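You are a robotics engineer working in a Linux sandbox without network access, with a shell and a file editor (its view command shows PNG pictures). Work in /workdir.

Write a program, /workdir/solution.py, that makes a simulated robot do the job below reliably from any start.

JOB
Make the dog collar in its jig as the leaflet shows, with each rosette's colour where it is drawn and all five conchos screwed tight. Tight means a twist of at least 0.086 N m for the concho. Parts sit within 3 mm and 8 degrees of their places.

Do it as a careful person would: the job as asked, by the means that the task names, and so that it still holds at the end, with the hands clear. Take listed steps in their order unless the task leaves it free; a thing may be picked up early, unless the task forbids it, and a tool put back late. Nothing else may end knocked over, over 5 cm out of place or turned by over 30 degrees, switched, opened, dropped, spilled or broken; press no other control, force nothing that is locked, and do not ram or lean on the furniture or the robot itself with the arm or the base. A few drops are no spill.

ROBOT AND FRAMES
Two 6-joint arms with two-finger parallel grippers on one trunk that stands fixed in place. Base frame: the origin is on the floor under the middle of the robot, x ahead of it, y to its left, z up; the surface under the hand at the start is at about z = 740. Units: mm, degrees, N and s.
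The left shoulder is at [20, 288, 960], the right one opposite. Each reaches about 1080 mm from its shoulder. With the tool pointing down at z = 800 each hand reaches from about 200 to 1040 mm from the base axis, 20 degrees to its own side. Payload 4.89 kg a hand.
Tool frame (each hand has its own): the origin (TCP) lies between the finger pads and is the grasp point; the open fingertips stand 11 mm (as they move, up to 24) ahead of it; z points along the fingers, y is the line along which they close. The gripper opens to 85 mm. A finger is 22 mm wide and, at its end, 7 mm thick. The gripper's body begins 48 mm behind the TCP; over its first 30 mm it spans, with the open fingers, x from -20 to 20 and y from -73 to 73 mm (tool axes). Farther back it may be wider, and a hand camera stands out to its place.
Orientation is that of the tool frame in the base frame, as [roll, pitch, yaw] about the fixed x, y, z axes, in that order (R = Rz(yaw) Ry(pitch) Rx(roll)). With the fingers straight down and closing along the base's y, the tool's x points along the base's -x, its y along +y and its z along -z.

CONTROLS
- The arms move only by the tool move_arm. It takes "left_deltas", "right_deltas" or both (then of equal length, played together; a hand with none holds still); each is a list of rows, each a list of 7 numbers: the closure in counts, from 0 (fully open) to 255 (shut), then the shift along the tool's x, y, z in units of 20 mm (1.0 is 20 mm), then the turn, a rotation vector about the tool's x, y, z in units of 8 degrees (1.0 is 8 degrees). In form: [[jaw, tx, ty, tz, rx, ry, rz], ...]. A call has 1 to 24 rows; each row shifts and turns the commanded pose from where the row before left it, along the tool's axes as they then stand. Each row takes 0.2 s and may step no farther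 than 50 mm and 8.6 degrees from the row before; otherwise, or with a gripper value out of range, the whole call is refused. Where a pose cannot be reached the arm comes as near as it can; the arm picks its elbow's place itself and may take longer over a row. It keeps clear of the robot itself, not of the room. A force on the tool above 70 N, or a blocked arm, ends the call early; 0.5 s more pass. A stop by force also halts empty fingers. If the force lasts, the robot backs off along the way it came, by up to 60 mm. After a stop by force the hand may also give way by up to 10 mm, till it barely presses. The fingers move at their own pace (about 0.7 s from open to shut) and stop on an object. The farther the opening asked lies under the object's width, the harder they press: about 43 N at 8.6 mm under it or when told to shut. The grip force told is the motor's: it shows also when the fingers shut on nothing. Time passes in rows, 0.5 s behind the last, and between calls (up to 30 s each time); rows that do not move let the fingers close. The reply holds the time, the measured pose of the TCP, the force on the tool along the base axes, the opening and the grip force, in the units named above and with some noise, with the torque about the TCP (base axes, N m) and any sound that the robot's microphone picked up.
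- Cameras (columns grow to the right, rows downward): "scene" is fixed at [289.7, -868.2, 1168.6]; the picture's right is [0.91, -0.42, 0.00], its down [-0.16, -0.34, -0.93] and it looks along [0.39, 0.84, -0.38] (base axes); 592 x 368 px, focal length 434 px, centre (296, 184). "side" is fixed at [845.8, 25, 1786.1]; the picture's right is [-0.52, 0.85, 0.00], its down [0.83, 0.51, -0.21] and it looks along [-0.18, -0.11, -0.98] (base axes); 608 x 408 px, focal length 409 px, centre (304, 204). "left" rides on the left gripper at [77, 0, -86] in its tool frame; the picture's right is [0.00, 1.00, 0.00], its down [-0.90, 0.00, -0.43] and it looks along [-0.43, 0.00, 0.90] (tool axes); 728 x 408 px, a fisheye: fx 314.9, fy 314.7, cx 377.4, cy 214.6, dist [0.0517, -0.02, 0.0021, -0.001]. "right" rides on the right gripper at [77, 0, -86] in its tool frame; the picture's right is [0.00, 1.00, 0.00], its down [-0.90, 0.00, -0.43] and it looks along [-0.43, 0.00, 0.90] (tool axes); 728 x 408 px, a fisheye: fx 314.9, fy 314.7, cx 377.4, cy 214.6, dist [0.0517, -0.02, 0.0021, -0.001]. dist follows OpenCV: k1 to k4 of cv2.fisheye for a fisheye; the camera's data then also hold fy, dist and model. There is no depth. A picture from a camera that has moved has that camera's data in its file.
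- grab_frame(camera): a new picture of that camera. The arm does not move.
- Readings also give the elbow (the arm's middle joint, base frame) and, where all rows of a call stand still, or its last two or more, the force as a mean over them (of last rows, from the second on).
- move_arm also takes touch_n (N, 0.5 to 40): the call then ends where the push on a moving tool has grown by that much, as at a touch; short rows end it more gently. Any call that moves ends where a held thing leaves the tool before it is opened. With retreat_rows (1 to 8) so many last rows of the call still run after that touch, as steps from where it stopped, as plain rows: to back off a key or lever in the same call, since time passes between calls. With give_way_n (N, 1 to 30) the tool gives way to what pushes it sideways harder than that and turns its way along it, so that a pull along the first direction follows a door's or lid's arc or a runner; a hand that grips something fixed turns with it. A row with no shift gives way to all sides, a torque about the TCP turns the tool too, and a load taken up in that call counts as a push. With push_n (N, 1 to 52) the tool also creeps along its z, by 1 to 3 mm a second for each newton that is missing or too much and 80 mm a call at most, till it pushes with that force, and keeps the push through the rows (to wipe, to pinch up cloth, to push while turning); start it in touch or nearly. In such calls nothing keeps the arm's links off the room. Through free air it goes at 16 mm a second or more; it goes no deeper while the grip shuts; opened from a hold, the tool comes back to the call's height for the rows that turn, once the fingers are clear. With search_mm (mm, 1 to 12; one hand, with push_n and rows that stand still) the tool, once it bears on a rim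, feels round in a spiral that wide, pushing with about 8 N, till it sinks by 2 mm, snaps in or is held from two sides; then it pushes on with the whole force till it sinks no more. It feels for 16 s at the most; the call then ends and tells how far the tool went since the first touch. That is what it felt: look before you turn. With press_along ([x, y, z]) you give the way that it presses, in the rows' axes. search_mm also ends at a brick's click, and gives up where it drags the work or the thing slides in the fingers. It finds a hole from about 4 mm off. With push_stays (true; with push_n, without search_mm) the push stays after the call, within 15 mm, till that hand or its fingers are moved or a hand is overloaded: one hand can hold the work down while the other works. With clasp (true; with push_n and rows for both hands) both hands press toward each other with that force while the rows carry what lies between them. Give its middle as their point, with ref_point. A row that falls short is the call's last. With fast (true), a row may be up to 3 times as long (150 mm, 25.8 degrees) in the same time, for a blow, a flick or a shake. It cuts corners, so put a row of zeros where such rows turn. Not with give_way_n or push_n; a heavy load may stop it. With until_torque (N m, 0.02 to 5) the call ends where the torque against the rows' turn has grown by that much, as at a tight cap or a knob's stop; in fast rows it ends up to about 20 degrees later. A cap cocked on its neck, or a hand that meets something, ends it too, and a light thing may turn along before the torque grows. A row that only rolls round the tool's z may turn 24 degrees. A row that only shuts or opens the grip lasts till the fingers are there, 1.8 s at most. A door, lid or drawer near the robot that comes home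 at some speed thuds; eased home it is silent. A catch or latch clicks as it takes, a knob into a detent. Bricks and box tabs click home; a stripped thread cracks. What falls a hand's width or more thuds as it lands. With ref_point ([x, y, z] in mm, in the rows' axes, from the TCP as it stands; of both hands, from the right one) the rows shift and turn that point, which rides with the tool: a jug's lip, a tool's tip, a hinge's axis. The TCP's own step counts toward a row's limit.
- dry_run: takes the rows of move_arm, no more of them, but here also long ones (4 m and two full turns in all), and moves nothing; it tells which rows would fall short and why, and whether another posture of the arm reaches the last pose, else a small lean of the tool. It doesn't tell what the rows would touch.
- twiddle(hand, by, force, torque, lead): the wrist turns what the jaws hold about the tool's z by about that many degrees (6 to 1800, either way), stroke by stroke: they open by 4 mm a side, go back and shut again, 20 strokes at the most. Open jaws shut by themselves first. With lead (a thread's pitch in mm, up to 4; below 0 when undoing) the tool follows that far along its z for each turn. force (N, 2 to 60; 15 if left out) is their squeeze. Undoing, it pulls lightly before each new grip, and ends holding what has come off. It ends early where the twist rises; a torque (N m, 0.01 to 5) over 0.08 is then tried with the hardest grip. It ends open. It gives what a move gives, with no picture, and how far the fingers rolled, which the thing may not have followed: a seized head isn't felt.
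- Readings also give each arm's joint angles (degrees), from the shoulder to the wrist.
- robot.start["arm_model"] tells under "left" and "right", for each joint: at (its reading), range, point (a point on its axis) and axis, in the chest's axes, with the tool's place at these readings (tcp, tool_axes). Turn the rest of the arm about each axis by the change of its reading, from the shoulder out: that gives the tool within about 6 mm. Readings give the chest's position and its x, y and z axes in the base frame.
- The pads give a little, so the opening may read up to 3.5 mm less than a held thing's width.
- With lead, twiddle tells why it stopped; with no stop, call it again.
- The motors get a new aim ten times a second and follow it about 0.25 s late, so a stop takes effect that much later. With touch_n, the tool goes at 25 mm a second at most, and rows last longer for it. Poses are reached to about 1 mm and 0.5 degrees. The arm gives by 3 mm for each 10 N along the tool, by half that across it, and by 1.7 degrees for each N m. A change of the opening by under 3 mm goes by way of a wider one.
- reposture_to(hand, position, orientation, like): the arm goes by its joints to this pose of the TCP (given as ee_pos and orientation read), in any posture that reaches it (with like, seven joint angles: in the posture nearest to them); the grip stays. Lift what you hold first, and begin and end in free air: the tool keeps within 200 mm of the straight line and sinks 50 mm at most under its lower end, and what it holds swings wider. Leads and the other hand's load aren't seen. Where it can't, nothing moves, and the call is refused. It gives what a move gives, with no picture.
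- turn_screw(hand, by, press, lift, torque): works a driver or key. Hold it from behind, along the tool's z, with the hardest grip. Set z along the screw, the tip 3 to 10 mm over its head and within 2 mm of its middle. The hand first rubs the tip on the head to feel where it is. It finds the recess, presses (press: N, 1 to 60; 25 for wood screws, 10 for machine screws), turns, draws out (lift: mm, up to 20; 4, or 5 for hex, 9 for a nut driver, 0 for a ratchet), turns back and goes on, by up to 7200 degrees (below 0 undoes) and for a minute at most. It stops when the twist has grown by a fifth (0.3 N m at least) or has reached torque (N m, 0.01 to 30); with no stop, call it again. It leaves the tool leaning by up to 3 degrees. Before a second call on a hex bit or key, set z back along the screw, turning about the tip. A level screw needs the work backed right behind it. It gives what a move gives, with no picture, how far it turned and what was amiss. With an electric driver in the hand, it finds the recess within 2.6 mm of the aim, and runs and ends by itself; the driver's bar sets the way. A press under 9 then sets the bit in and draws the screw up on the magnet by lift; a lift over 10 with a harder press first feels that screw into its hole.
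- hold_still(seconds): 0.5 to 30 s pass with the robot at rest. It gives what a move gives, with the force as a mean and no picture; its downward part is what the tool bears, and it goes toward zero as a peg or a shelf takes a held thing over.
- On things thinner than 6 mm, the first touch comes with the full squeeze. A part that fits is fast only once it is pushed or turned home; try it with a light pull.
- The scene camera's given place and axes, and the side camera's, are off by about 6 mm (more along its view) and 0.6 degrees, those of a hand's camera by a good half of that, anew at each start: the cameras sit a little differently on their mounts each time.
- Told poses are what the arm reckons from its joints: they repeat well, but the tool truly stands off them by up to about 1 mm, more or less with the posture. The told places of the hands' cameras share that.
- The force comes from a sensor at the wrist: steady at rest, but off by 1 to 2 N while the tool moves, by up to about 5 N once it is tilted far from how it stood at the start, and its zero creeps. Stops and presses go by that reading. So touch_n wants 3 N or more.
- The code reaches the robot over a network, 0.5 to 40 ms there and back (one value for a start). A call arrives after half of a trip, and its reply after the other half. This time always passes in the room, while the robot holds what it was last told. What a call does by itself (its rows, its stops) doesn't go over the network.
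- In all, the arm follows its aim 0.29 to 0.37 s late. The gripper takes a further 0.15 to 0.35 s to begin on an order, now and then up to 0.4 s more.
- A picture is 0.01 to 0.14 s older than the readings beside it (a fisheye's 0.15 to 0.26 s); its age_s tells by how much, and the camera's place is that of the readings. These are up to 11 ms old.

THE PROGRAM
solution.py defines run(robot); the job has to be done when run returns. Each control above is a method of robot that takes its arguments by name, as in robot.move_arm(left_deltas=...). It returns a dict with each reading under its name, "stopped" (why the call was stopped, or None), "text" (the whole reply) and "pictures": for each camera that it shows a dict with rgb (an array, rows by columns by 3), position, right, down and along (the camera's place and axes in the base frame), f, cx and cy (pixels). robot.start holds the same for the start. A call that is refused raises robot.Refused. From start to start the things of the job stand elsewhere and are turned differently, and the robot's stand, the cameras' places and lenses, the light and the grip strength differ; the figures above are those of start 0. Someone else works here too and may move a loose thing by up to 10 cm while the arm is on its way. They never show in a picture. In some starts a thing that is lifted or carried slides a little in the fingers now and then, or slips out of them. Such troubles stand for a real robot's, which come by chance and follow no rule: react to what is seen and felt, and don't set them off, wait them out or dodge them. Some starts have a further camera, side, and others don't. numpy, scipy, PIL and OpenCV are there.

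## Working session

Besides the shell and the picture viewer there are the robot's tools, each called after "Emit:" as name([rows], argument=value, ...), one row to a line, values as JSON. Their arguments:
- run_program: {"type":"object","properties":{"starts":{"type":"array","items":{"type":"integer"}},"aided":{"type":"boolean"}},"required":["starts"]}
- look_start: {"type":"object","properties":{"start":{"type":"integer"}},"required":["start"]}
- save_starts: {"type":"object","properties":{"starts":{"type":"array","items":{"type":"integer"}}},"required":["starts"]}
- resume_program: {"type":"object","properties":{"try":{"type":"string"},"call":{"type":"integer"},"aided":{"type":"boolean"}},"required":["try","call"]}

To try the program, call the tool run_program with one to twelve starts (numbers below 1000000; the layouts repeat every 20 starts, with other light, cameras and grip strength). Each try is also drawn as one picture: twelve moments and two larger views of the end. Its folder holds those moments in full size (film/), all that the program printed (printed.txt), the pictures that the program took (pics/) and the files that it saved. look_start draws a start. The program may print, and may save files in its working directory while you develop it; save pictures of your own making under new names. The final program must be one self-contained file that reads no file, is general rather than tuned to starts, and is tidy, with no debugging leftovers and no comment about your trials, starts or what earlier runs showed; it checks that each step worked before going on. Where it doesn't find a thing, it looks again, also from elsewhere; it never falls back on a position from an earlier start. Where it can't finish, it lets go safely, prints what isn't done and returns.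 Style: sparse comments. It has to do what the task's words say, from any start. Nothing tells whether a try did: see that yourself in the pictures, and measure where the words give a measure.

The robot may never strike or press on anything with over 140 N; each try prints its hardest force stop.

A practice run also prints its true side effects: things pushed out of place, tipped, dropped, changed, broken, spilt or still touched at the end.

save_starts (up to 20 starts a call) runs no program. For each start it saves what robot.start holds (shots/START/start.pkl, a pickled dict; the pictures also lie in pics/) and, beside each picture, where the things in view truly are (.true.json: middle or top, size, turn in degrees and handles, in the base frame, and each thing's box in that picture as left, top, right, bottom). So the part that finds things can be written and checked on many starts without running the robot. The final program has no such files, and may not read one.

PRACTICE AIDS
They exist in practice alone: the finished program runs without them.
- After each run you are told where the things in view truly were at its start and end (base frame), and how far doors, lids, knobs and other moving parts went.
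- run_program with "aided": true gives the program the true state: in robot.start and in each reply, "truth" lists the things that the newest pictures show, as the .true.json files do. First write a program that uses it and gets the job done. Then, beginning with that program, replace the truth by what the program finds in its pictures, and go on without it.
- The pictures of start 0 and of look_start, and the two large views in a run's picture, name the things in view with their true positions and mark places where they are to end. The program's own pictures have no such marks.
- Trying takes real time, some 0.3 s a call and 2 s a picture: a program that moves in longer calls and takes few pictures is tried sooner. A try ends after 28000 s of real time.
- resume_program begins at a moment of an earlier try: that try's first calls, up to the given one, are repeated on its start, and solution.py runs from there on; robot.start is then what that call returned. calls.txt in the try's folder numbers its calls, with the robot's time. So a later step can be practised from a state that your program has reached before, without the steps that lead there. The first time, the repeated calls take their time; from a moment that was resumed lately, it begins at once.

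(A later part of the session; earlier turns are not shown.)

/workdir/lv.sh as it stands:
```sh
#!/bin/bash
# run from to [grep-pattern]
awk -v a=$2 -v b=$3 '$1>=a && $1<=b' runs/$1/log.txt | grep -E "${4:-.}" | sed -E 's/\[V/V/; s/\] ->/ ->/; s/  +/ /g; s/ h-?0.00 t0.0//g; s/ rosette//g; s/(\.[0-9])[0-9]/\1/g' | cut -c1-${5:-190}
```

Emit:
run_program(starts=[102,105,106,107,109,111,113,114,115,116,117,119], aided=true)

```text
start 102: the program ran to its end; ended at 1314 s after 891 calls; force stops 0; side effects: none; picture: runs/017_start102/film.png
truly, at the start (base frame, mm): face strap middle [620.0, -45.0, 764.0], turned -90.0 degrees; inlay strip middle [680.0, -45.0, 763.0], turned -90.0 degrees; large rosette middle [650.0, 285.0, 763.0], turned -90.0 degrees; large rosette middle [575.0, -305.0, 763.0], turned -90.0 degrees; large rosette middle [505.0, 285.0, 763.0], turned -90.0 degrees; large rosette middle [575.0, -375.0, 763.0], turned -90.0 degrees; large rosette middle [575.0, 215.0, 763.0], turned -90.0 degrees; small rosette middle [505.0, -305.0, 762.0], turned -90.0 degrees; small rosette middle [505.0, 215.0, 762.0], turned -90.0 degrees; small rosette middle [650.0, -375.0, 762.0], turned -90.0 degrees; small rosette middle [575.0, 285.0, 762.0], turned -90.0 degrees; small rosette middle [505.0, -375.0, 762.0], turned -90.0 degrees; concho middle [728.0, 219.0, 745.0], turned 122.0 degrees; concho middle [749.0, -45.0, 745.0], turned 8.0 degrees; concho middle [439.0, 98.0, 745.0], turned 104.0 degrees; concho middle [773.0, -165.0, 745.0], turned -72.0 degrees
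truly, at the end (base frame, mm): face strap middle [536.0, -45.0, 770.0], turned -90.0 degrees; inlay strip middle [535.0, -45.0, 772.0], turned -90.0 degrees; large rosette middle [536.0, 68.0, 775.0], turned -89.0 degrees; large rosette middle [535.0, 11.0, 775.0], turned -91.0 degrees; large rosette middle [536.0, -157.0, 775.0], turned -89.0 degrees; large rosette middle [536.0, -101.0, 775.0], turned -91.0 degrees; large rosette middle [536.0, -45.0, 775.0], turned -87.0 degrees; small rosette middle [536.0, 68.0, 778.0], turned -89.0 degrees; small rosette middle [536.0, -45.0, 778.0], turned -100.0 degrees; small rosette middle [535.0, -101.0, 778.0], turned -97.0 degrees; small rosette middle [535.0, 11.0, 778.0], turned -88.0 degrees; small rosette middle [535.0, -157.0, 778.0], turned -89.0 degrees; concho middle [536.0, 67.0, 785.0], turned 98.0 degrees; concho middle [535.0, -45.0, 785.0], turned -2.0 degrees; concho middle [536.0, 11.0, 785.0], turned -42.0 degrees; concho middle [535.0, -157.0, 785.0], turned -81.0 degrees
1314 The collar is made.

start 105: the program ran to its end; ended at 1152 s after 812 calls; force stops 0; side effects: none; picture: runs/017_start105/film.png
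truly, at the start (base frame, mm): face strap middle [620.0, -45.0, 764.0], turned -90.0 degrees; inlay strip middle [680.0, -45.0, 763.0], turned -90.0 degrees; large rosette middle [650.0, 285.0, 763.0], turned -90.0 degrees; large rosette middle [575.0, -305.0, 763.0], turned -90.0 degrees; large rosette middle [505.0, 285.0, 763.0], turned -90.0 degrees; large rosette middle [575.0, -375.0, 763.0], turned -90.0 degrees; large rosette middle [575.0, 215.0, 763.0], turned -90.0 degrees; small rosette middle [505.0, -305.0, 762.0], turned -90.0 degrees; small rosette middle [505.0, 215.0, 762.0], turned -90.0 degrees; small rosette middle [650.0, -375.0, 762.0], turned -90.0 degrees; small rosette middle [575.0, 285.0, 762.0], turned -90.0 degrees; small rosette middle [505.0, -375.0, 762.0], turned -90.0 degrees; concho middle [484.0, 96.0, 757.0], turned -43.0 degrees; concho middle [490.0, -67.0, 757.0], turned -63.0 degrees; concho middle [577.0, -161.0, 757.0], turned -96.0 degrees; concho middle [749.0, -154.0, 745.0], turned -166.0 degrees
truly, at the end (base frame, mm): face strap middle [535.0, -47.0, 770.0], turned -90.0 degrees; inlay strip middle [535.0, -47.0, 772.0], turned -90.0 degrees; large rosette middle [534.0, 65.0, 775.0], turned -94.0 degrees; large rosette middle [535.0, 10.0, 775.0], turned -87.0 degrees; large rosette middle [535.0, -159.0, 775.0], turned -89.0 degrees; large rosette middle [535.0, -103.0, 775.0], turned -90.0 degrees; large rosette middle [535.0, -47.0, 775.0], turned -90.0 degrees; small rosette middle [534.0, 65.0, 778.0], turned -94.0 degrees; small rosette middle [535.0, -47.0, 778.0], turned -102.0 degrees; small rosette middle [535.0, -103.0, 778.0], turned -90.0 degrees; small rosette middle [535.0, 10.0, 778.0],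 turned -89.0 degrees; small rosette middle [535.0, -159.0, 778.0], turned -92.0 degrees; concho middle [535.0, 65.0, 785.0], turned -53.0 degrees; concho middle [535.0, 9.0, 785.0], turned -80.0 degrees; concho middle [535.0, -47.0, 785.0], turned -112.0 degrees; concho middle [535.0, -103.0, 785.0], turned -179.0 degrees
1152 The collar is made.

start 106: the program ran to its end; ended at 1283 s after 966 calls; force stops 0; side effects: none; picture: runs/017_start106/film.png
truly, at the start (base frame, mm): face strap middle [570.0, -45.0, 764.0], turned -90.0 degrees; inlay strip middle [630.0, -45.0, 763.0], turned -90.0 degrees; large rosette middle [600.0, 285.0, 763.0], turned -90.0 degrees; large rosette middle [525.0, -305.0, 763.0], turned -90.0 degrees; large rosette middle [455.0, 285.0, 763.0], turned -90.0 degrees; large rosette middle [525.0, -375.0, 763.0], turned -90.0 degrees; large rosette middle [525.0, 215.0, 763.0], turned -90.0 degrees; small rosette middle [455.0, -305.0, 762.0], turned -90.0 degrees; small rosette middle [455.0, 215.0, 762.0], turned -90.0 degrees; small rosette middle [600.0, -375.0, 762.0], turned -90.0 degrees; small rosette middle [525.0, 285.0, 762.0], turned -90.0 degrees; small rosette middle [455.0, -375.0, 762.0], turned -90.0 degrees; concho middle [396.0, 87.0, 745.0], turned -76.0 degrees; concho middle [388.0, -77.0, 745.0], turned 54.0 degrees; concho middle [645.0, 201.0, 757.0], turned -41.0 degrees; concho middle [567.0, -254.0, 757.0], turned 166.0 degrees
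truly, at the end (base frame, mm): face strap middle [514.0, -50.0, 770.0], turned -93.0 degrees; inlay strip middle [514.0, -50.0, 772.0], turned -93.0 degrees; large rosette middle [514.0, -50.0, 775.0], turned -92.0 degrees; large rosette middle [516.0, 7.0, 775.0], turned -92.0 degrees; large rosette middle [509.0, -162.0, 775.0], turned -89.0 degrees; large rosette middle [511.0, -106.0, 775.0], turned -104.0 degrees; large rosette middle [561.0, 65.0, 762.0], turned -113.0 degrees; small rosette middle [471.0, -309.0, 762.0], turned -93.0 degrees; small rosette middle [496.0, 211.0, 762.0], turned -93.0 degrees; small rosette middle [612.0, -386.0, 762.0], turned -93.0 degrees; small rosette middle [569.0, 277.0, 762.0], turned -93.0 degrees; small rosette middle [468.0, -379.0, 762.0], turned -93.0 degrees; concho middle [396.0, 87.0, 745.0], turned -76.0 degrees; concho middle [388.0, -77.0, 745.0], turned 54.0 degrees; concho middle [685.0, 188.0, 757.0], turned -44.0 degrees; concho middle [585.0, -263.0, 757.0], turned 163.0 degrees
348 large rosette 3 (cream): it slipped out | 496 large rosette 5 (cream): it slipped out | 560 large rosette 5 (cream): the large rosette is not in the fingers | 643 large rosette 5 (cream): the large rosette is not in the fingers | 715 large rosette 5 (cream): the large rosette is not in the fingers | 1000 large rosette 5 (cream): no cream large rosette was found | 1273 large rosette 5 (cream): no cream large rosette was found | 1282 Not done: large rosette 5 (cream), small rosette 1 (teal), small rosette 2 (red), small rosette 3 (red), small rosette 4 (red), small rosette 5 (teal), concho 1, concho 2, concho 3, concho 4, concho 5

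start 107: the program ran to its end; ended at 1132 s after 832 calls; force stops 0; side effects: none; picture: runs/017_start107/film.png
truly, at the start (base frame, mm): face strap middle [520.0, 155.0, 764.0], turned -90.0 degrees; inlay strip middle [580.0, 155.0, 763.0], turned -90.0 degrees; large rosette middle [550.0, 485.0, 763.0], turned -90.0 degrees; large rosette middle [475.0, -105.0, 763.0], turned -90.0 degrees; large rosette middle [405.0, 485.0, 763.0], turned -90.0 degrees; large rosette middle [475.0, -175.0, 763.0], turned -90.0 degrees; large rosette middle [475.0, 415.0, 763.0], turned -90.0 degrees; small rosette middle [405.0, -105.0, 762.0], turned -90.0 degrees; small rosette middle [405.0, 415.0, 762.0], turned -90.0 degrees; small rosette middle [550.0, -175.0, 762.0], turned -90.0 degrees; small rosette middle [475.0, 485.0, 762.0], turned -90.0 degrees; small rosette middle [405.0, -175.0, 762.0], turned -90.0 degrees; concho middle [667.0, 401.0, 745.0], turned 167.0 degrees; concho middle [605.0, 404.0, 757.0], turned 156.0 degrees; concho middle [481.0, 363.0, 757.0], turned -19.0 degrees; concho middle [388.0, 177.0, 757.0], turned 114.0 degrees
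truly, at the end (base frame, mm): face strap middle [435.0, 155.0, 770.0], turned -90.0 degrees; inlay strip middle [435.0, 155.0, 772.0], turned -90.0 degrees; large rosette middle [410.0, 269.0, 770.0], turned -83.0 degrees; large rosette middle [435.0, 211.0, 775.0], turned -88.0 degrees; large rosette middle [436.0, 43.0, 775.0], turned -90.0 degrees; large rosette middle [435.0, 100.0, 775.0], turned -90.0 degrees; large rosette middle [436.0, 155.0, 775.0], turned -89.0 degrees; small rosette middle [431.0, 269.0, 785.0], turned -101.0 degrees; small rosette middle [436.0, 156.0, 778.0], turned -90.0 degrees; small rosette middle [436.0, 99.0, 778.0], turned -92.0 degrees; small rosette middle [436.0, 211.0, 778.0], turned -87.0 degrees; small rosette middle [436.0, 44.0, 778.0], turned -92.0 degrees; concho middle [667.0, 401.0, 745.0], turned 167.0 degrees; concho middle [605.0, 404.0, 757.0], turned 156.0 degrees; concho middle [481.0, 363.0, 757.0], turned -19.0 degrees; concho middle [388.0, 177.0, 757.0], turned 114.0 degrees
628 small rosette 5 (teal): the small rosette is not on its post | 725 small rosette 5 (teal): no teal small rosette was found | 825 small rosette 5 (teal): no teal small rosette was found | 923 small rosette 5 (teal): no teal small rosette was found | 1024 small rosette 5 (teal): no teal small rosette was found | 1123 small rosette 5 (teal): no teal small rosette was found | 1132 Not done: small rosette 5 (teal), concho 1, concho 2, concho 3, concho 4, concho 5

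start 109: the program ran to its end; ended at 1158 s after 824 calls; force stops 0; side effects: none; picture: runs/017_start109/film.png
truly, at the start (base frame, mm): face strap middle [520.0, 105.0, 764.0], turned -90.0 degrees; inlay strip middle [580.0, 105.0, 763.0], turned -90.0 degrees; large rosette middle [550.0, 435.0, 763.0], turned -90.0 degrees; large rosette middle [475.0, -155.0, 763.0], turned -90.0 degrees; large rosette middle [405.0, 435.0, 763.0], turned -90.0 degrees; large rosette middle [475.0, -225.0, 763.0], turned -90.0 degrees; large rosette middle [475.0, 365.0, 763.0], turned -90.0 degrees; small rosette middle [405.0, -155.0, 762.0], turned -90.0 degrees; small rosette middle [405.0, 365.0, 762.0], turned -90.0 degrees; small rosette middle [550.0, -225.0, 762.0], turned -90.0 degrees; small rosette middle [475.0, 435.0, 762.0], turned -90.0 degrees; small rosette middle [405.0, -225.0, 762.0], turned -90.0 degrees; concho middle [489.0, 306.0, 757.0], turned -33.0 degrees; concho middle [343.0, 419.0, 745.0], turned -21.0 degrees; concho middle [466.0, 519.0, 745.0], turned -113.0 degrees; concho middle [389.0, 109.0, 757.0], turned -176.0 degrees
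truly, at the end (base frame, mm): face strap middle [436.0, 104.0, 770.0], turned -90.0 degrees; inlay strip middle [436.0, 103.0, 772.0], turned -90.0 degrees; large rosette middle [435.0, 216.0, 775.0], turned -91.0 degrees; large rosette middle [435.0, 159.0, 775.0], turned -83.0 degrees; large rosette middle [435.0, -8.0, 775.0], turned -128.0 degrees; large rosette middle [435.0, 48.0, 775.0], turned -88.0 degrees; large rosette middle [435.0, 104.0, 775.0], turned -83.0 degrees; small rosette middle [435.0, 216.0, 778.0], turned -112.0 degrees; small rosette middle [435.0, 104.0, 778.0], turned -103.0 degrees; small rosette middle [435.0, 48.0, 778.0], turned -93.0 degrees; small rosette middle [436.0, 160.0, 778.0], turned -71.0 degrees; small rosette middle [434.0, -8.0, 778.0], turned -132.0 degrees; concho middle [436.0, 216.0, 785.0], turned -41.0 degrees; concho middle [435.0, 48.0, 785.0], turned -42.0 degrees; concho middle [435.0, 160.0, 785.0], turned -123.0 degrees; concho middle [435.0, 104.0, 785.0], turned 164.0 degrees
1157 The collar is made.

start 111: the program ran to its end; ended at 1135 s after 817 calls; force stops 0; side effects: none; picture: runs/017_start111/film.png
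truly, at the start (base frame, mm): face strap middle [620.0, 55.0, 764.0], turned -90.0 degrees; inlay strip middle [680.0, 55.0, 763.0], turned -90.0 degrees; large rosette middle [650.0, 385.0, 763.0], turned -90.0 degrees; large rosette middle [575.0, -205.0, 763.0], turned -90.0 degrees; large rosette middle [505.0, 385.0, 763.0], turned -90.0 degrees; large rosette middle [575.0, -275.0, 763.0], turned -90.0 degrees; large rosette middle [575.0, 315.0, 763.0], turned -90.0 degrees; small rosette middle [505.0, -205.0, 762.0], turned -90.0 degrees; small rosette middle [505.0, 315.0, 762.0], turned -90.0 degrees; small rosette middle [650.0, -275.0, 762.0], turned -90.0 degrees; small rosette middle [575.0, 385.0, 762.0], turned -90.0 degrees; small rosette middle [505.0, -275.0, 762.0], turned -90.0 degrees; concho middle [432.0, 393.0, 745.0], turned 158.0 degrees; concho middle [428.0, 349.0, 745.0], turned -95.0 degrees; concho middle [670.0, 307.0, 757.0], turned -76.0 degrees; concho middle [458.0, -363.0, 745.0], turned 15.0 degrees
truly, at the end (base frame, mm): face strap middle [536.0, 54.0, 770.0], turned -90.0 degrees; inlay strip middle [536.0, 54.0, 772.0], turned -90.0 degrees; large rosette middle [535.0, 165.0, 775.0], turned -91.0 degrees; large rosette middle [535.0, 110.0, 775.0], turned -91.0 degrees; large rosette middle [536.0, -59.0, 775.0], turned -91.0 degrees; large rosette middle [535.0, -3.0, 775.0], turned -89.0 degrees; large rosette middle [535.0, 54.0, 775.0], turned -92.0 degrees; small rosette middle [535.0, 165.0, 778.0], turned -88.0 degrees; small rosette middle [535.0, 54.0, 778.0], turned -93.0 degrees; small rosette middle [535.0, -3.0, 778.0], turned -76.0 degrees; small rosette middle [535.0, 109.0, 778.0], turned -94.0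 degrees; small rosette middle [535.0, -59.0, 778.0], turned -92.0 degrees; concho middle [535.0, 109.0, 785.0], turned 142.0 degrees; concho middle [535.0, 53.0, 785.0], turned -111.0 degrees; concho middle [535.0, 165.0, 785.0], turned -85.0 degrees; concho middle [535.0, -3.0, 785.0], turned 7.0 degrees
1135 The collar is made.

start 113: the program ran to its end; ended at 1128 s after 820 calls; force stops 0; side effects: none; picture: runs/017_start113/film.png
truly, at the start (base frame, mm): face strap middle [520.0, 105.0, 764.0], turned -90.0 degrees; inlay strip middle [580.0, 105.0, 763.0], turned -90.0 degrees; large rosette middle [550.0, 435.0, 763.0], turned -90.0 degrees; large rosette middle [475.0, -155.0, 763.0], turned -90.0 degrees; large rosette middle [405.0, 435.0, 763.0], turned -90.0 degrees; large rosette middle [475.0, -225.0, 763.0], turned -90.0 degrees; large rosette middle [475.0, 365.0, 763.0], turned -90.0 degrees; small rosette middle [405.0, -155.0, 762.0], turned -90.0 degrees; small rosette middle [405.0, 365.0, 762.0], turned -90.0 degrees; small rosette middle [550.0, -225.0, 762.0], turned -90.0 degrees; small rosette middle [475.0, 435.0, 762.0], turned -90.0 degrees; small rosette middle [405.0, -225.0, 762.0], turned -90.0 degrees; concho middle [661.0, 143.0, 745.0], turned 170.0 degrees; concho middle [626.0, 480.0, 745.0], turned 171.0 degrees; concho middle [482.0, 303.0, 757.0], turned -41.0 degrees; concho middle [639.0, 76.0, 745.0], turned -76.0 degrees
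truly, at the end (base frame, mm): face strap middle [436.0, 106.0, 770.0], turned -90.0 degrees; inlay strip middle [435.0, 106.0, 772.0], turned -90.0 degrees; large rosette middle [436.0, 218.0, 775.0], turned -89.0 degrees; large rosette middle [435.0, 162.0, 775.0], turned -62.0 degrees; large rosette middle [435.0, -6.0, 775.0], turned -90.0 degrees; large rosette middle [435.0, 49.0, 775.0], turned -92.0 degrees; large rosette middle [435.0, 106.0, 775.0], turned -92.0 degrees; small rosette middle [436.0, 218.0, 778.0], turned -93.0 degrees; small rosette middle [435.0, 106.0, 778.0], turned -107.0 degrees; small rosette middle [435.0, 49.0, 778.0], turned -99.0 degrees; small rosette middle [435.0, 161.0, 778.0], turned -106.0 degrees; small rosette middle [435.0, -6.0, 778.0], turned -90.0 degrees; concho middle [435.0, 162.0, 785.0], turned 150.0 degrees; concho middle [435.0, 106.0, 785.0], turned 125.0 degrees; concho middle [435.0, 218.0, 785.0], turned -55.0 degrees; concho middle [435.0, -6.0, 785.0], turned -88.0 degrees
1127 The collar is made.

start 114: the program ran to its end; ended at 1139 s after 811 calls; force stops 0; side effects: none; picture: runs/017_start114/film.png
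truly, at the start (base frame, mm): face strap middle [670.0, -45.0, 764.0], turned -90.0 degrees; inlay strip middle [730.0, -45.0, 763.0], turned -90.0 degrees; large rosette middle [700.0, 285.0, 763.0], turned -90.0 degrees; large rosette middle [625.0, -305.0, 763.0], turned -90.0 degrees; large rosette middle [555.0, 285.0, 763.0], turned -90.0 degrees; large rosette middle [625.0, -375.0, 763.0], turned -90.0 degrees; large rosette middle [625.0, 215.0, 763.0], turned -90.0 degrees; small rosette middle [555.0, -305.0, 762.0], turned -90.0 degrees; small rosette middle [555.0, 215.0, 762.0], turned -90.0 degrees; small rosette middle [700.0, -375.0, 762.0], turned -90.0 degrees; small rosette middle [625.0, 285.0, 762.0], turned -90.0 degrees; small rosette middle [555.0, -375.0, 762.0], turned -90.0 degrees; concho middle [537.0, -47.0, 757.0], turned 41.0 degrees; concho middle [493.0, 234.0, 745.0], turned 174.0 degrees; concho middle [545.0, 81.0, 757.0], turned 86.0 degrees; concho middle [634.0, -466.0, 745.0], turned -60.0 degrees
truly, at the end (base frame, mm): face strap middle [587.0, -44.0, 770.0], turned -90.0 degrees; inlay strip middle [586.0, -43.0, 772.0], turned -90.0 degrees; large rosette middle [587.0, 68.0, 775.0], turned -94.0 degrees; large rosette middle [587.0, 12.0, 775.0], turned -92.0 degrees; large rosette middle [586.0, -156.0, 775.0], turned -92.0 degrees; large rosette middle [586.0, -100.0, 775.0], turned -91.0 degrees; large rosette middle [586.0, -44.0, 775.0], turned -91.0 degrees; small rosette middle [587.0, 68.0, 778.0], turned -115.0 degrees; small rosette middle [586.0, -44.0, 778.0], turned -92.0 degrees; small rosette middle [586.0, -100.0, 778.0], turned -91.0 degrees; small rosette middle [587.0, 12.0, 778.0], turned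 -92.0 degrees; small rosette middle [586.0, -156.0, 778.0], turned -92.0 degrees; concho middle [586.0, -100.0, 785.0], turned 25.0 degrees; concho middle [586.0, -44.0, 785.0], turned 159.0 degrees; concho middle [586.0, 12.0, 785.0], turned 77.0 degrees; concho middle [586.0, -156.0, 785.0], turned -75.0 degrees
230 search | 1139 The collar is made.

start 115: the program ran to its end; ended at 1213 s after 843 calls; force stops 0; side effects: none; picture: runs/017_start115/film.png
truly, at the start (base frame, mm): face strap middle [570.0, 105.0, 764.0], turned -90.0 degrees; inlay strip middle [630.0, 105.0, 763.0], turned -90.0 degrees; large rosette middle [600.0, 435.0, 763.0], turned -90.0 degrees; large rosette middle [525.0, -155.0, 763.0], turned -90.0 degrees; large rosette middle [455.0, 435.0, 763.0], turned -90.0 degrees; large rosette middle [525.0, -225.0, 763.0], turned -90.0 degrees; large rosette middle [525.0, 365.0, 763.0], turned -90.0 degrees; small rosette middle [455.0, -155.0, 762.0], turned -90.0 degrees; small rosette middle [455.0, 365.0, 762.0], turned -90.0 degrees; small rosette middle [600.0, -225.0, 762.0], turned -90.0 degrees; small rosette middle [525.0, 435.0, 762.0], turned -90.0 degrees; small rosette middle [455.0, -225.0, 762.0], turned -90.0 degrees; concho middle [383.0, 441.0, 745.0], turned 180.0 degrees; concho middle [677.0, 301.0, 745.0], turned 110.0 degrees; concho middle [656.0, 428.0, 757.0], turned -86.0 degrees; concho middle [706.0, 104.0, 745.0], turned 169.0 degrees
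truly, at the end (base frame, mm): face strap middle [485.0, 105.0, 770.0], turned -90.0 degrees; inlay strip middle [485.0, 105.0, 772.0], turned -90.0 degrees; large rosette middle [484.0, 217.0, 775.0], turned -89.0 degrees; large rosette middle [485.0, 161.0, 775.0], turned -89.0 degrees; large rosette middle [485.0, -7.0, 775.0], turned -88.0 degrees; large rosette middle [484.0, 49.0, 775.0], turned -89.0 degrees; large rosette middle [485.0, 105.0, 775.0], turned -93.0 degrees; small rosette middle [484.0, 217.0, 778.0], turned -86.0 degrees; small rosette middle [485.0, 105.0, 778.0], turned -93.0 degrees; small rosette middle [485.0, 49.0, 778.0], turned -91.0 degrees; small rosette middle [485.0, 161.0, 778.0], turned -94.0 degrees; small rosette middle [485.0, -7.0, 778.0], turned -93.0 degrees; concho middle [485.0, 105.0, 785.0], turned 161.0 degrees; concho middle [485.0, 217.0, 785.0], turned 96.0 degrees; concho middle [485.0, 161.0, 785.0], turned -104.0 degrees; concho middle [485.0, -7.0, 785.0], turned 157.0 degrees
1213 The collar is made.

start 116: the program ran to its end; ended at 1219 s after 841 calls; force stops 0; side effects: none; picture: runs/017_start116/film.png
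truly, at the start (base frame, mm): face strap middle [670.0, 5.0, 764.0], turned -90.0 degrees; inlay strip middle [730.0, 5.0, 763.0], turned -90.0 degrees; large rosette middle [700.0, 335.0, 763.0], turned -90.0 degrees; large rosette middle [625.0, -255.0, 763.0], turned -90.0 degrees; large rosette middle [555.0, 335.0, 763.0], turned -90.0 degrees; large rosette middle [625.0, -325.0, 763.0], turned -90.0 degrees; large rosette middle [625.0, 265.0, 763.0], turned -90.0 degrees; small rosette middle [555.0, -255.0, 762.0], turned -90.0 degrees; small rosette middle [555.0, 265.0, 762.0], turned -90.0 degrees; small rosette middle [700.0, -325.0, 762.0], turned -90.0 degrees; small rosette middle [625.0, 335.0, 762.0], turned -90.0 degrees; small rosette middle [555.0, -325.0, 762.0], turned -90.0 degrees; concho middle [531.0, 432.0, 745.0], turned -24.0 degrees; concho middle [809.0, 230.0, 745.0], turned 2.0 degrees; concho middle [794.0, 169.0, 745.0], turned -173.0 degrees; concho middle [484.0, -50.0, 745.0], turned -86.0 degrees
truly, at the end (base frame, mm): face strap middle [587.0, 5.0, 770.0], turned -90.0 degrees; inlay strip middle [586.0, 5.0, 772.0], turned -90.0 degrees; large rosette middle [587.0, 117.0, 775.0], turned -88.0 degrees; large rosette middle [586.0, 61.0, 775.0], turned -89.0 degrees; large rosette middle [586.0, -107.0, 775.0], turned -89.0 degrees; large rosette middle [587.0, -51.0, 775.0], turned -89.0 degrees; large rosette middle [587.0, 5.0, 775.0], turned -79.0 degrees; small rosette middle [587.0, 118.0, 778.0], turned -92.0 degrees; small rosette middle [586.0, 5.0, 778.0], turned -94.0 degrees; small rosette middle [586.0, -51.0, 778.0], turned -82.0 degrees; small rosette middle [586.0, 61.0, 778.0], turned -89.0 degrees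; small rosette middle [586.0, -107.0, 778.0], turned -89.0 degrees; concho middle [586.0, 5.0, 785.0], turned -43.0 degrees; concho middle [586.0, 117.0, 785.0], turned -7.0 degrees; concho middle [586.0, 61.0, 785.0], turned 168.0 degrees; concho middle [586.0, -107.0, 785.0], turned -99.0 degrees
1219 The collar is made.

start 117: the program ran to its end; ended at 1503 s after 1087 calls; force stops 0; side effects: none; picture: runs/017_start117/film.png
truly, at the start (base frame, mm): face strap middle [520.0, 55.0, 764.0], turned -90.0 degrees; inlay strip middle [580.0, 55.0, 763.0], turned -90.0 degrees; large rosette middle [550.0, 385.0, 763.0], turned -90.0 degrees; large rosette middle [475.0, -205.0, 763.0], turned -90.0 degrees; large rosette middle [405.0, 385.0, 763.0], turned -90.0 degrees; large rosette middle [475.0, -275.0, 763.0], turned -90.0 degrees; large rosette middle [475.0, 315.0, 763.0], turned -90.0 degrees; small rosette middle [405.0, -205.0, 762.0], turned -90.0 degrees; small rosette middle [405.0, 315.0, 762.0], turned -90.0 degrees; small rosette middle [550.0, -275.0, 762.0], turned -90.0 degrees; small rosette middle [475.0, 385.0, 762.0], turned -90.0 degrees; small rosette middle [405.0, -275.0, 762.0], turned -90.0 degrees; concho middle [327.0, 397.0, 745.0], turned 20.0 degrees; concho middle [637.0, 27.0, 745.0], turned -135.0 degrees; concho middle [672.0, 171.0, 745.0], turned -141.0 degrees; concho middle [589.0, -128.0, 757.0], turned -172.0 degrees
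truly, at the end (base frame, mm): face strap middle [435.0, 55.0, 770.0], turned -90.0 degrees; inlay strip middle [435.0, 55.0, 772.0], turned -90.0 degrees; large rosette middle [436.0, 167.0, 775.0], turned -90.0 degrees; large rosette middle [436.0, 111.0, 775.0], turned -92.0 degrees; large rosette middle [435.0, -57.0, 775.0], turned -90.0 degrees; large rosette middle [435.0, 0.0, 775.0], turned -91.0 degrees; large rosette middle [435.0, 56.0, 775.0], turned -91.0 degrees; small rosette middle [436.0, 167.0, 778.0], turned -102.0 degrees; small rosette middle [435.0, 56.0, 778.0], turned -90.0 degrees; small rosette middle [435.0, 0.0, 778.0], turned -92.0 degrees; small rosette middle [436.0, 111.0, 778.0], turned -92.0 degrees; small rosette middle [435.0, -57.0, 778.0], turned -107.0 degrees; concho middle [326.0, 397.0, 745.0], turned 20.0 degrees; concho middle [435.0, 0.0, 785.0], turned -150.0 degrees; concho middle [435.0, 168.0, 785.0], turned -155.0 degrees; concho middle [435.0, 56.0, 785.0], turned 170.0 degrees
765 concho 2: the concho is not in the fingers | 1151 concho 5: the concho is not in the fingers | 1215 concho 5: the concho is not in the fingers | 1277 concho 5: the concho is not in the fingers | 1354 concho 5: the concho is not in the fingers | 1419 concho 5: the concho is not in the fingers | 1495 concho 5: the concho is not in the fingers | 1503 Not done: concho 5

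start 119: the program ran to its end; ended at 1368 s after 952 calls; force stops 0; side effects: none; picture: runs/017_start119/film.png
truly, at the start (base frame, mm): face strap middle [620.0, 105.0, 764.0], turned -90.0 degrees; inlay strip middle [680.0, 105.0, 763.0], turned -90.0 degrees; large rosette middle [650.0, 435.0, 763.0], turned -90.0 degrees; large rosette middle [575.0, -155.0, 763.0], turned -90.0 degrees; large rosette middle [505.0, 435.0, 763.0], turned -90.0 degrees; large rosette middle [575.0, -225.0, 763.0], turned -90.0 degrees; large rosette middle [575.0, 365.0, 763.0], turned -90.0 degrees; small rosette middle [505.0, -155.0, 762.0], turned -90.0 degrees; small rosette middle [505.0, 365.0, 762.0], turned -90.0 degrees; small rosette middle [650.0, -225.0, 762.0], turned -90.0 degrees; small rosette middle [575.0, 435.0, 762.0], turned -90.0 degrees; small rosette middle [505.0, -225.0, 762.0], turned -90.0 degrees; concho middle [424.0, 63.0, 745.0], turned -102.0 degrees; concho middle [757.0, 345.0, 745.0], turned -175.0 degrees; concho middle [744.0, 30.0, 745.0], turned 171.0 degrees; concho middle [489.0, -308.0, 745.0], turned 105.0 degrees
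truly, at the end (base frame, mm): face strap middle [536.0, 103.0, 770.0], turned -90.0 degrees; inlay strip middle [536.0, 103.0, 772.0], turned -90.0 degrees; large rosette middle [536.0, 215.0, 775.0], turned -84.0 degrees; large rosette middle [535.0, 159.0, 775.0], turned -89.0 degrees; large rosette middle [535.0, -9.0, 775.0], turned -99.0 degrees; large rosette middle [535.0, 47.0, 775.0], turned -90.0 degrees; large rosette middle [535.0, 103.0, 775.0], turned -89.0 degrees; small rosette middle [536.0, 215.0, 778.0], turned -92.0 degrees; small rosette middle [535.0, 103.0, 778.0], turned -117.0 degrees; small rosette middle [535.0, 47.0, 778.0], turned -90.0 degrees; small rosette middle [535.0, 159.0, 778.0], turned -110.0 degrees; small rosette middle [535.0, -9.0, 778.0], turned -108.0 degrees; concho middle [535.0, 159.0, 785.0], turned 169.0 degrees; concho middle [535.0, 215.0, 785.0], turned 175.0 degrees; concho middle [535.0, -9.0, 785.0], turned 159.0 degrees; concho middle [535.0, 103.0, 785.0], turned 99.0 degrees
216 the inlay strip: the inlay strip was not found | 1130 concho 5: it slipped out | 1367 The collar is made.
```

```bash
cd /workdir; grep -h SLIP runs/017_*/log.txt | cut -c1-200; echo; ./lv.sh 017_start106 335 720 "SLIP|TRUTH|fit_rosette|lower|closed|PRINT|find_post|thread" 175 | cut -c1-175
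```

```text
 348.1 SLIP 11 [ 57.  123.5  75.3] 0.0 ['add_rosette', 'place_rosette', 'sight_post', 'look_down_on', 'travel', 'move', 'follow', 'send']
1130.5 SLIP 9 [-2.1 15.9 74. ] 0.0 ['place_concho', 'sight_post', 'look_down_on', 'travel', 'move', 'follow', 'send']

 338.3 fit_rosette [V42 V43] large cream P([37.7, 260.4, 10.0]) -> P([39.2, 260.4, 11.3] h0.4 t1.6)
 343.0 lower True 29.5 P([39.2, 260.9, 30.1] h-14.6 t0.0) 49.7
 346.0 closed 38.4
 348.1 SLIP 11 [ 57. 123.5 75.3] 0.0 ['add_rosette', 'place_rosette', 'sight_post', 'look_down_on', 'travel', 'move', 'follow', 'send']
 348.1 PRINT large 3 (cream): it slipped out
 353.6 TRUTH large[19,264,7] y-81 t17
 402.4 fit_rosette [V53 V54] large cream P([112.6, 330.4, 10.0]) -> P([114.3, 330.3, 10.9] h0.5 t1.0)
 407.0 lower True 29.5 P([114.4, 330.7, 29.4] h-14.2 t0.1) 49.9
 410.3 closed 38.4
 414.2 TRUTH large[74,-19,50] y-90 t1
 414.2 find_post V55 [ 0. 0. 33.2] 4.5 -> [-0.1 0.1 33.2]
 414.2 fit_rosette [V55] large cream P([73.9, -19.0, 49.6] h0.1 t0.2) 3.0 -> P([73.5, -19.0, 49.6] h-0.0 t1.0)
 422.8 lower True 44.9 P([0.5, 0.0, 45.0] h-14.7 t0.1) 38.4
 424.1 thread [left P([0.4, -0.0, 20.4] h-14.6 t0.1) P([-0.1, 0.1, 33.2]) 8.7 2.5 -> True
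 427.9 TRUTH large[1,0,23] y-89 t0
 427.9 find_post V56 [ 0. 0. 33.2] 5 -> [ 0.1 0.3 33.2]
 441.4 fit_rosette [V57 V58] large teal P([37.8, -261.8, 10.0]) -> P([39.3, -260.2, 11.7] h-0.1 t0.8)
 446.1 lower True 29.5 P([38.9, -260.4, 29.4] h14.6 t0.2) 49.9
 449.2 closed 38.4
 453.1 TRUTH large[75,76,50] y-90 t0
 453.1 find_post V59 [ 0. 56. 33.2] 4.5 -> [ 0.3 55.6 33.2]
 453.1 fit_rosette [V59] large teal P([74.3, 75.8, 50.1] h-0.1 t0.1) 3.0 -> P([74.8, 75.9, 50.1] h-0.1 t0.2)
 459.5 lower True 44.9 P([-0.8, 55.1, 44.8] h14.9 t0.4) 38.4
 460.8 thread [right P([-1.0, 0.0, 20.4] h14.7 t0.2) P([0.3, 55.6, 33.2]) 8.7 2.5 -> True
 464.6 TRUTH large[0,56,23] y-91 t0
 464.6 find_post V60 [ 0. 56. 33.2] 5 -> [ 0.1 55.6 33.2]
 478.6 fit_rosette [V61 V62] large cream P([20.0, 264.8, 10.0]) -> P([18.0, 263.9, 7.5] h9.0 t17.4)
 483.4 lower True 28.8 P([18.4, 264.4, 29.1] h-5.8 t0.1) 50.4
 485.8 closed 37.2
 489.3 TRUTH large[75,92,47] y-89 t17
 489.3 find_post V63 [ 0. 112. 33.2] 4.5 -> [ -0.1 111.8 33.2]
 489.3 fit_rosette [V63] large cream P([74.2, 91.9, 49.9] h0.0 t0.4) 3.0 -> P([72.2, 93.0, 49.8] h3.9 t11.8)
 494.7 lower False 44.7 P([6.3, 110.2, 57.7] h-18.6 t11.7) 17.3
 496.5 lower False 44.7 P([7.7, 111.0, 61.7] h-18.6 t11.6) 12.7
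 496.5 PRINT large 5 (cream): it slipped out
 502.3 TRUTH face [0,2,18] y-90 t0 inlay[0,2,20] y-90 t0 large[0,2,23] y-90 t0 large[-1,58,23] y-92 t0 large[0,-54,23] y-101 t0 large[14,121,27] y-80 t31
 551.5 fit_rosette [V73 V74] large cream P([19.3, 124.5, 10.0]) -> P([13.3, 121.3, 25.9] h10.4 t27.6)
 558.2 lower True 47.2 P([13.6, 121.4, 47.2] h85.7 t0.1) 50.4
 560.1 PRINT large 5 (cream): the large is not in the fingers
 567.6 TRUTH face [10,1,18] y-91 t0 inlay[10,1,20] y-91 t0 large[11,1,23] y-91 t0 large[11,58,23] y-92 t0 large[9,-111,23] y-89 t0 large[10,-55,23] y-102 t0 large[33,121,19] y
 611.3 fit_rosette [V84 V85] large cream P([-8.7, -202.5, 10.0]) -> None
 624.5 fit_rosette [V86 V87] large cream P([-1.3, 200.5, 10.0]) -> None
 631.6 fit_rosette [V88 V89] large cream P([36.6, 125.5, 10.0]) -> P([33.4, 121.0, 19.0] h3.0 t13.9)
 637.8 lower True 40.3 P([33.2, 120.4, 42.0] h77.9 t0.0) 49.9
 643.5 PRINT large 5 (cream): the large is not in the fingers
 651.5 TRUTH face [21,-2,18] y-92 t0 inlay[22,-2,20] y-92 t0 large[23,-2,23] y-92 t0 large[25,54,23] y-94 t0 large[18,-114,23] y-91 t0 large[20,-58,23] y-103 t0 large[46,118,2
 694.4 fit_rosette [V99 V100] large cream P([-1.3, -205.0, 10.0]) -> None
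 707.4 fit_rosette [V101 V102] large cream P([51.2, 121.2, 10.0]) -> P([46.2, 117.5, 19.0] h1.5 t13.0)
 713.6 lower True 40.3 P([45.9, 117.8, 42.2] h76.4 t0.1) 50.4
 715.1 PRINT large 5 (cream): the large is not in the fingers
```

```bash
cd /workdir && ./lv.sh 017_start107 405 450 "SLIP|TRUTH|fit_rosette|lower|closed|PRINT|find_post|thread|on_post|settle" 175;  ./lv.sh 017_start107 605 640 "SLIP|TRUTH|fit_rosette|lower|closed|PRINT|find_post|thread|on_post|settle" 175; echo; ./lv.sh 017_start117 600 1230 "SLIP|leads|fit_concho|PRINT" 230; ./lv.sh 017_start117 750 770 "lower|closed|TRUTH"; echo; ./lv.sh 017_start119 180 240 "TRUTH|find_bar|fit_strip|PRINT" 150
```

```text
 415.4 fit_rosette [V50 V51] large cream P([112.5, 328.9, 10.0]) -> P([114.5, 329.6, 11.1] h0.1 t0.7)
 419.9 lower True 29.5 P([114.7, 329.9, 30.2] h-14.7 t0.1) 50.5
 423.0 closed 38.4
 426.5 TRUTH large[74,92,49] y-90 t1
 426.5 find_post V52 [ 0. 112. 33.2] 4.5 -> [ -0.1 112. 33.2]
 426.5 fit_rosette [V52] large cream P([73.5, 92.0, 49.3] h-0.1 t0.4) 3.0 -> None
 426.5 fit_rosette [V52] large cream P([73.5, 92.0, 49.3] h-0.1 t0.4) 0.3 -> P([75.5, 91.4, 45.7] h1.4 t5.0)
 432.5 settle [-0.2 -0. -0.3] 0.0
 434.6 lower False 49.2 P([-2.3, 112.4, 53.9] h-16.6 t0.1) 38.4
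 435.8 thread [left P([-1.8, -0.0, 24.7] h-16.7 t0.1) P([-0.1, 112.0, 33.2]) 8.7 2.5 -> True
 439.9 TRUTH large[-3,113,32] y-90 t43
 439.9 find_post V53 [ 0. 112. 33.2] 5 -> [ -3.9 112.6 33.2]
 439.9_on_post V53 large cream [0 112.0] -> True
 608.0 lower True 30.6 P([-29.5, -260.1, 30.5] h14.5 t0.0) 39.5
 610.6 closed 28.9
 615.0 TRUTH small[75,132,49] y-90 t1
 615.0 find_post V72 [ 0. 112. 33.2] 4.5 -> [ -3.7 113.3 33.2]
 615.0 fit_rosette [V72] small teal P([75.1, 131.6, 48.7] h-0.3 t0.1) 3.0 -> P([75.1, 131.6, 48.4] h-0.9 t0.7)
 618.8 settle [ 0.1 -0. -0.1] 0.0
 620.3 lower False 49.7 P([-2.8, 113.6, 53.9] h15.5 t0.1) 28.9
 622.1 lower True 49.7 P([-2.8, 113.7, 51.9] h15.5 t0.2) 28.1
 624.4 thread [right P([0.8, 0.0, 21.7] h15.4 t0.1) P([-3.7, 113.3, 33.2]) 5.2 2.5 -> True
 628.1 TRUTH large[-25,114,18] y-83 t15 small[-4,114,33] y-101 t35
 628.1_on_post V73 small teal [0 112.0] -> False
 628.1 PRINT small 5 (teal): the small is not on its post
 633.0_on_post V74 small teal [0 112.0] -> False

 644.9 leads [L([237.0, 116.0] 1.8 concho) L([202.0, -29.0] 1.8 concho) L([192.0, -275.0] 1.8 concho) L([154.0, -183.0] 1.7 concho) L([-109.0, 342.0] 1.4 concho)]
 660.4 fit_concho [V82 V83 V84] [237.1 116.3 -3.4] -> P([236.1, 115.6, -5.4])
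 757.7 fit_concho [V87 V88 V89] [-109.2 342.3 -3.4] -> P([-108.6, 341.7, -7.0])
 765.2 PRINT concho 2: the concho is not in the fingers
 803.4 leads [L([192.0, -275.0] 1.8 concho) L([202.0, -28.0] 1.7 concho) L([154.0, -183.0] 1.7 concho) L([-109.0, 343.0] 1.4 concho)]
 818.9 fit_concho [V98 V99 V100] [ 191.6 -274.5 -3.4] -> P([187.4, -275.9, -0.3] h-0.0 t50.0)
 854.1 fit_concho [V101 V102 V103] [ 95. -140. 8.6] -> P([95.3, -140.9, 5.1])
 953.2 fit_concho [V106 V107 V108] [202.3 -28. -3.4] -> P([201.6, -28.9, -6.3])
1045.2 fit_concho [V111 V112 V113] [ 154.3 -183.4 8.6] -> P([154.2, -183.0, 4.8])
1144.3 fit_concho [V116 V117 V118] [-109.1 342.9 -3.4] -> P([-108.8, 342.0, -6.6])
1151.9 PRINT concho 5: the concho is not in the fingers
1189.5 leads [L([-109.0, 342.0] 1.4 concho) L([74.0, -85.0] 0.0 concho)]
1207.2 fit_concho [V127 V128 V129] [-109.3 342.3 -3.4] -> P([-108.3, 341.6, -6.5])
1215.2 PRINT concho 5: the concho is not in the fingers
 764.0 lower True 13.6 P([-109.2, 341.3, 37.0] h0.3 t0.1) 31.6

 192.2 find_bar V29 [110. 0. 13.] 100 . 15.0 276.0 0.0 -> P([142.0, 2.0, 13.0])
 192.2 fit_strip V29 inlay strip P([142.0, 2.0, 13.0]) -> None
 195.7 find_bar V30 [110. 0. 13.] 100 . 15.0 276.0 0.0 -> P([142.0, 2.0, 13.0])
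 195.7 fit_strip V30 inlay strip P([142.0, 2.0, 13.0]) -> None
 199.6 find_bar V31 [-10. 0. 13.] 100 . 15.0 276.0 0.0 -> P([-36.0, 38.0, 13.0])
 199.6 fit_strip V31 inlay strip P([-36.0, 38.0, 13.0]) -> None
 203.4 find_bar V32 [ 70. 120. 13.] 100 . 15.0 276.0 0.0 -> P([34.0, 28.0, 13.0])
 203.4 fit_strip V32 inlay strip P([34.0, 28.0, 13.0]) -> None
 207.7 find_bar V33 [ 70. -120. 13.] 100 . 15.0 276.0 0.0 -> P([34.0, -28.0, 13.0])
 207.7 fit_strip V33 inlay strip P([34.0, -28.0, 13.0]) -> None
 211.6 find_bar V34 [180. 0. 13.] 100 . 15.0 276.0 0.0 -> P([148.0, -2.0, 13.0])
 211.6 fit_strip V34 inlay strip P([148.0, -2.0, 13.0]) -> None
 216.1 find_bar V35 [-90. 0. 13.] 100 . 15.0 276.0 0.0 -> P([-76.0, 90.0, 13.0])
 216.1 fit_strip V35 inlay strip P([-76.0, 90.0, 13.0]) -> None
 216.1 PRINT the inlay strip: the inlay strip was not found
 231.9 find_bar V38 [110. 0. 13.] 100 . 15.0 276.0 0.0 -> P([142.0, 0.0, 13.0])
 231.9 fit_strip V38 inlay strip P([142.0, 0.0, 13.0]) -> P([144.0, 0.1, 11.1] h0.0 t0.0)
```

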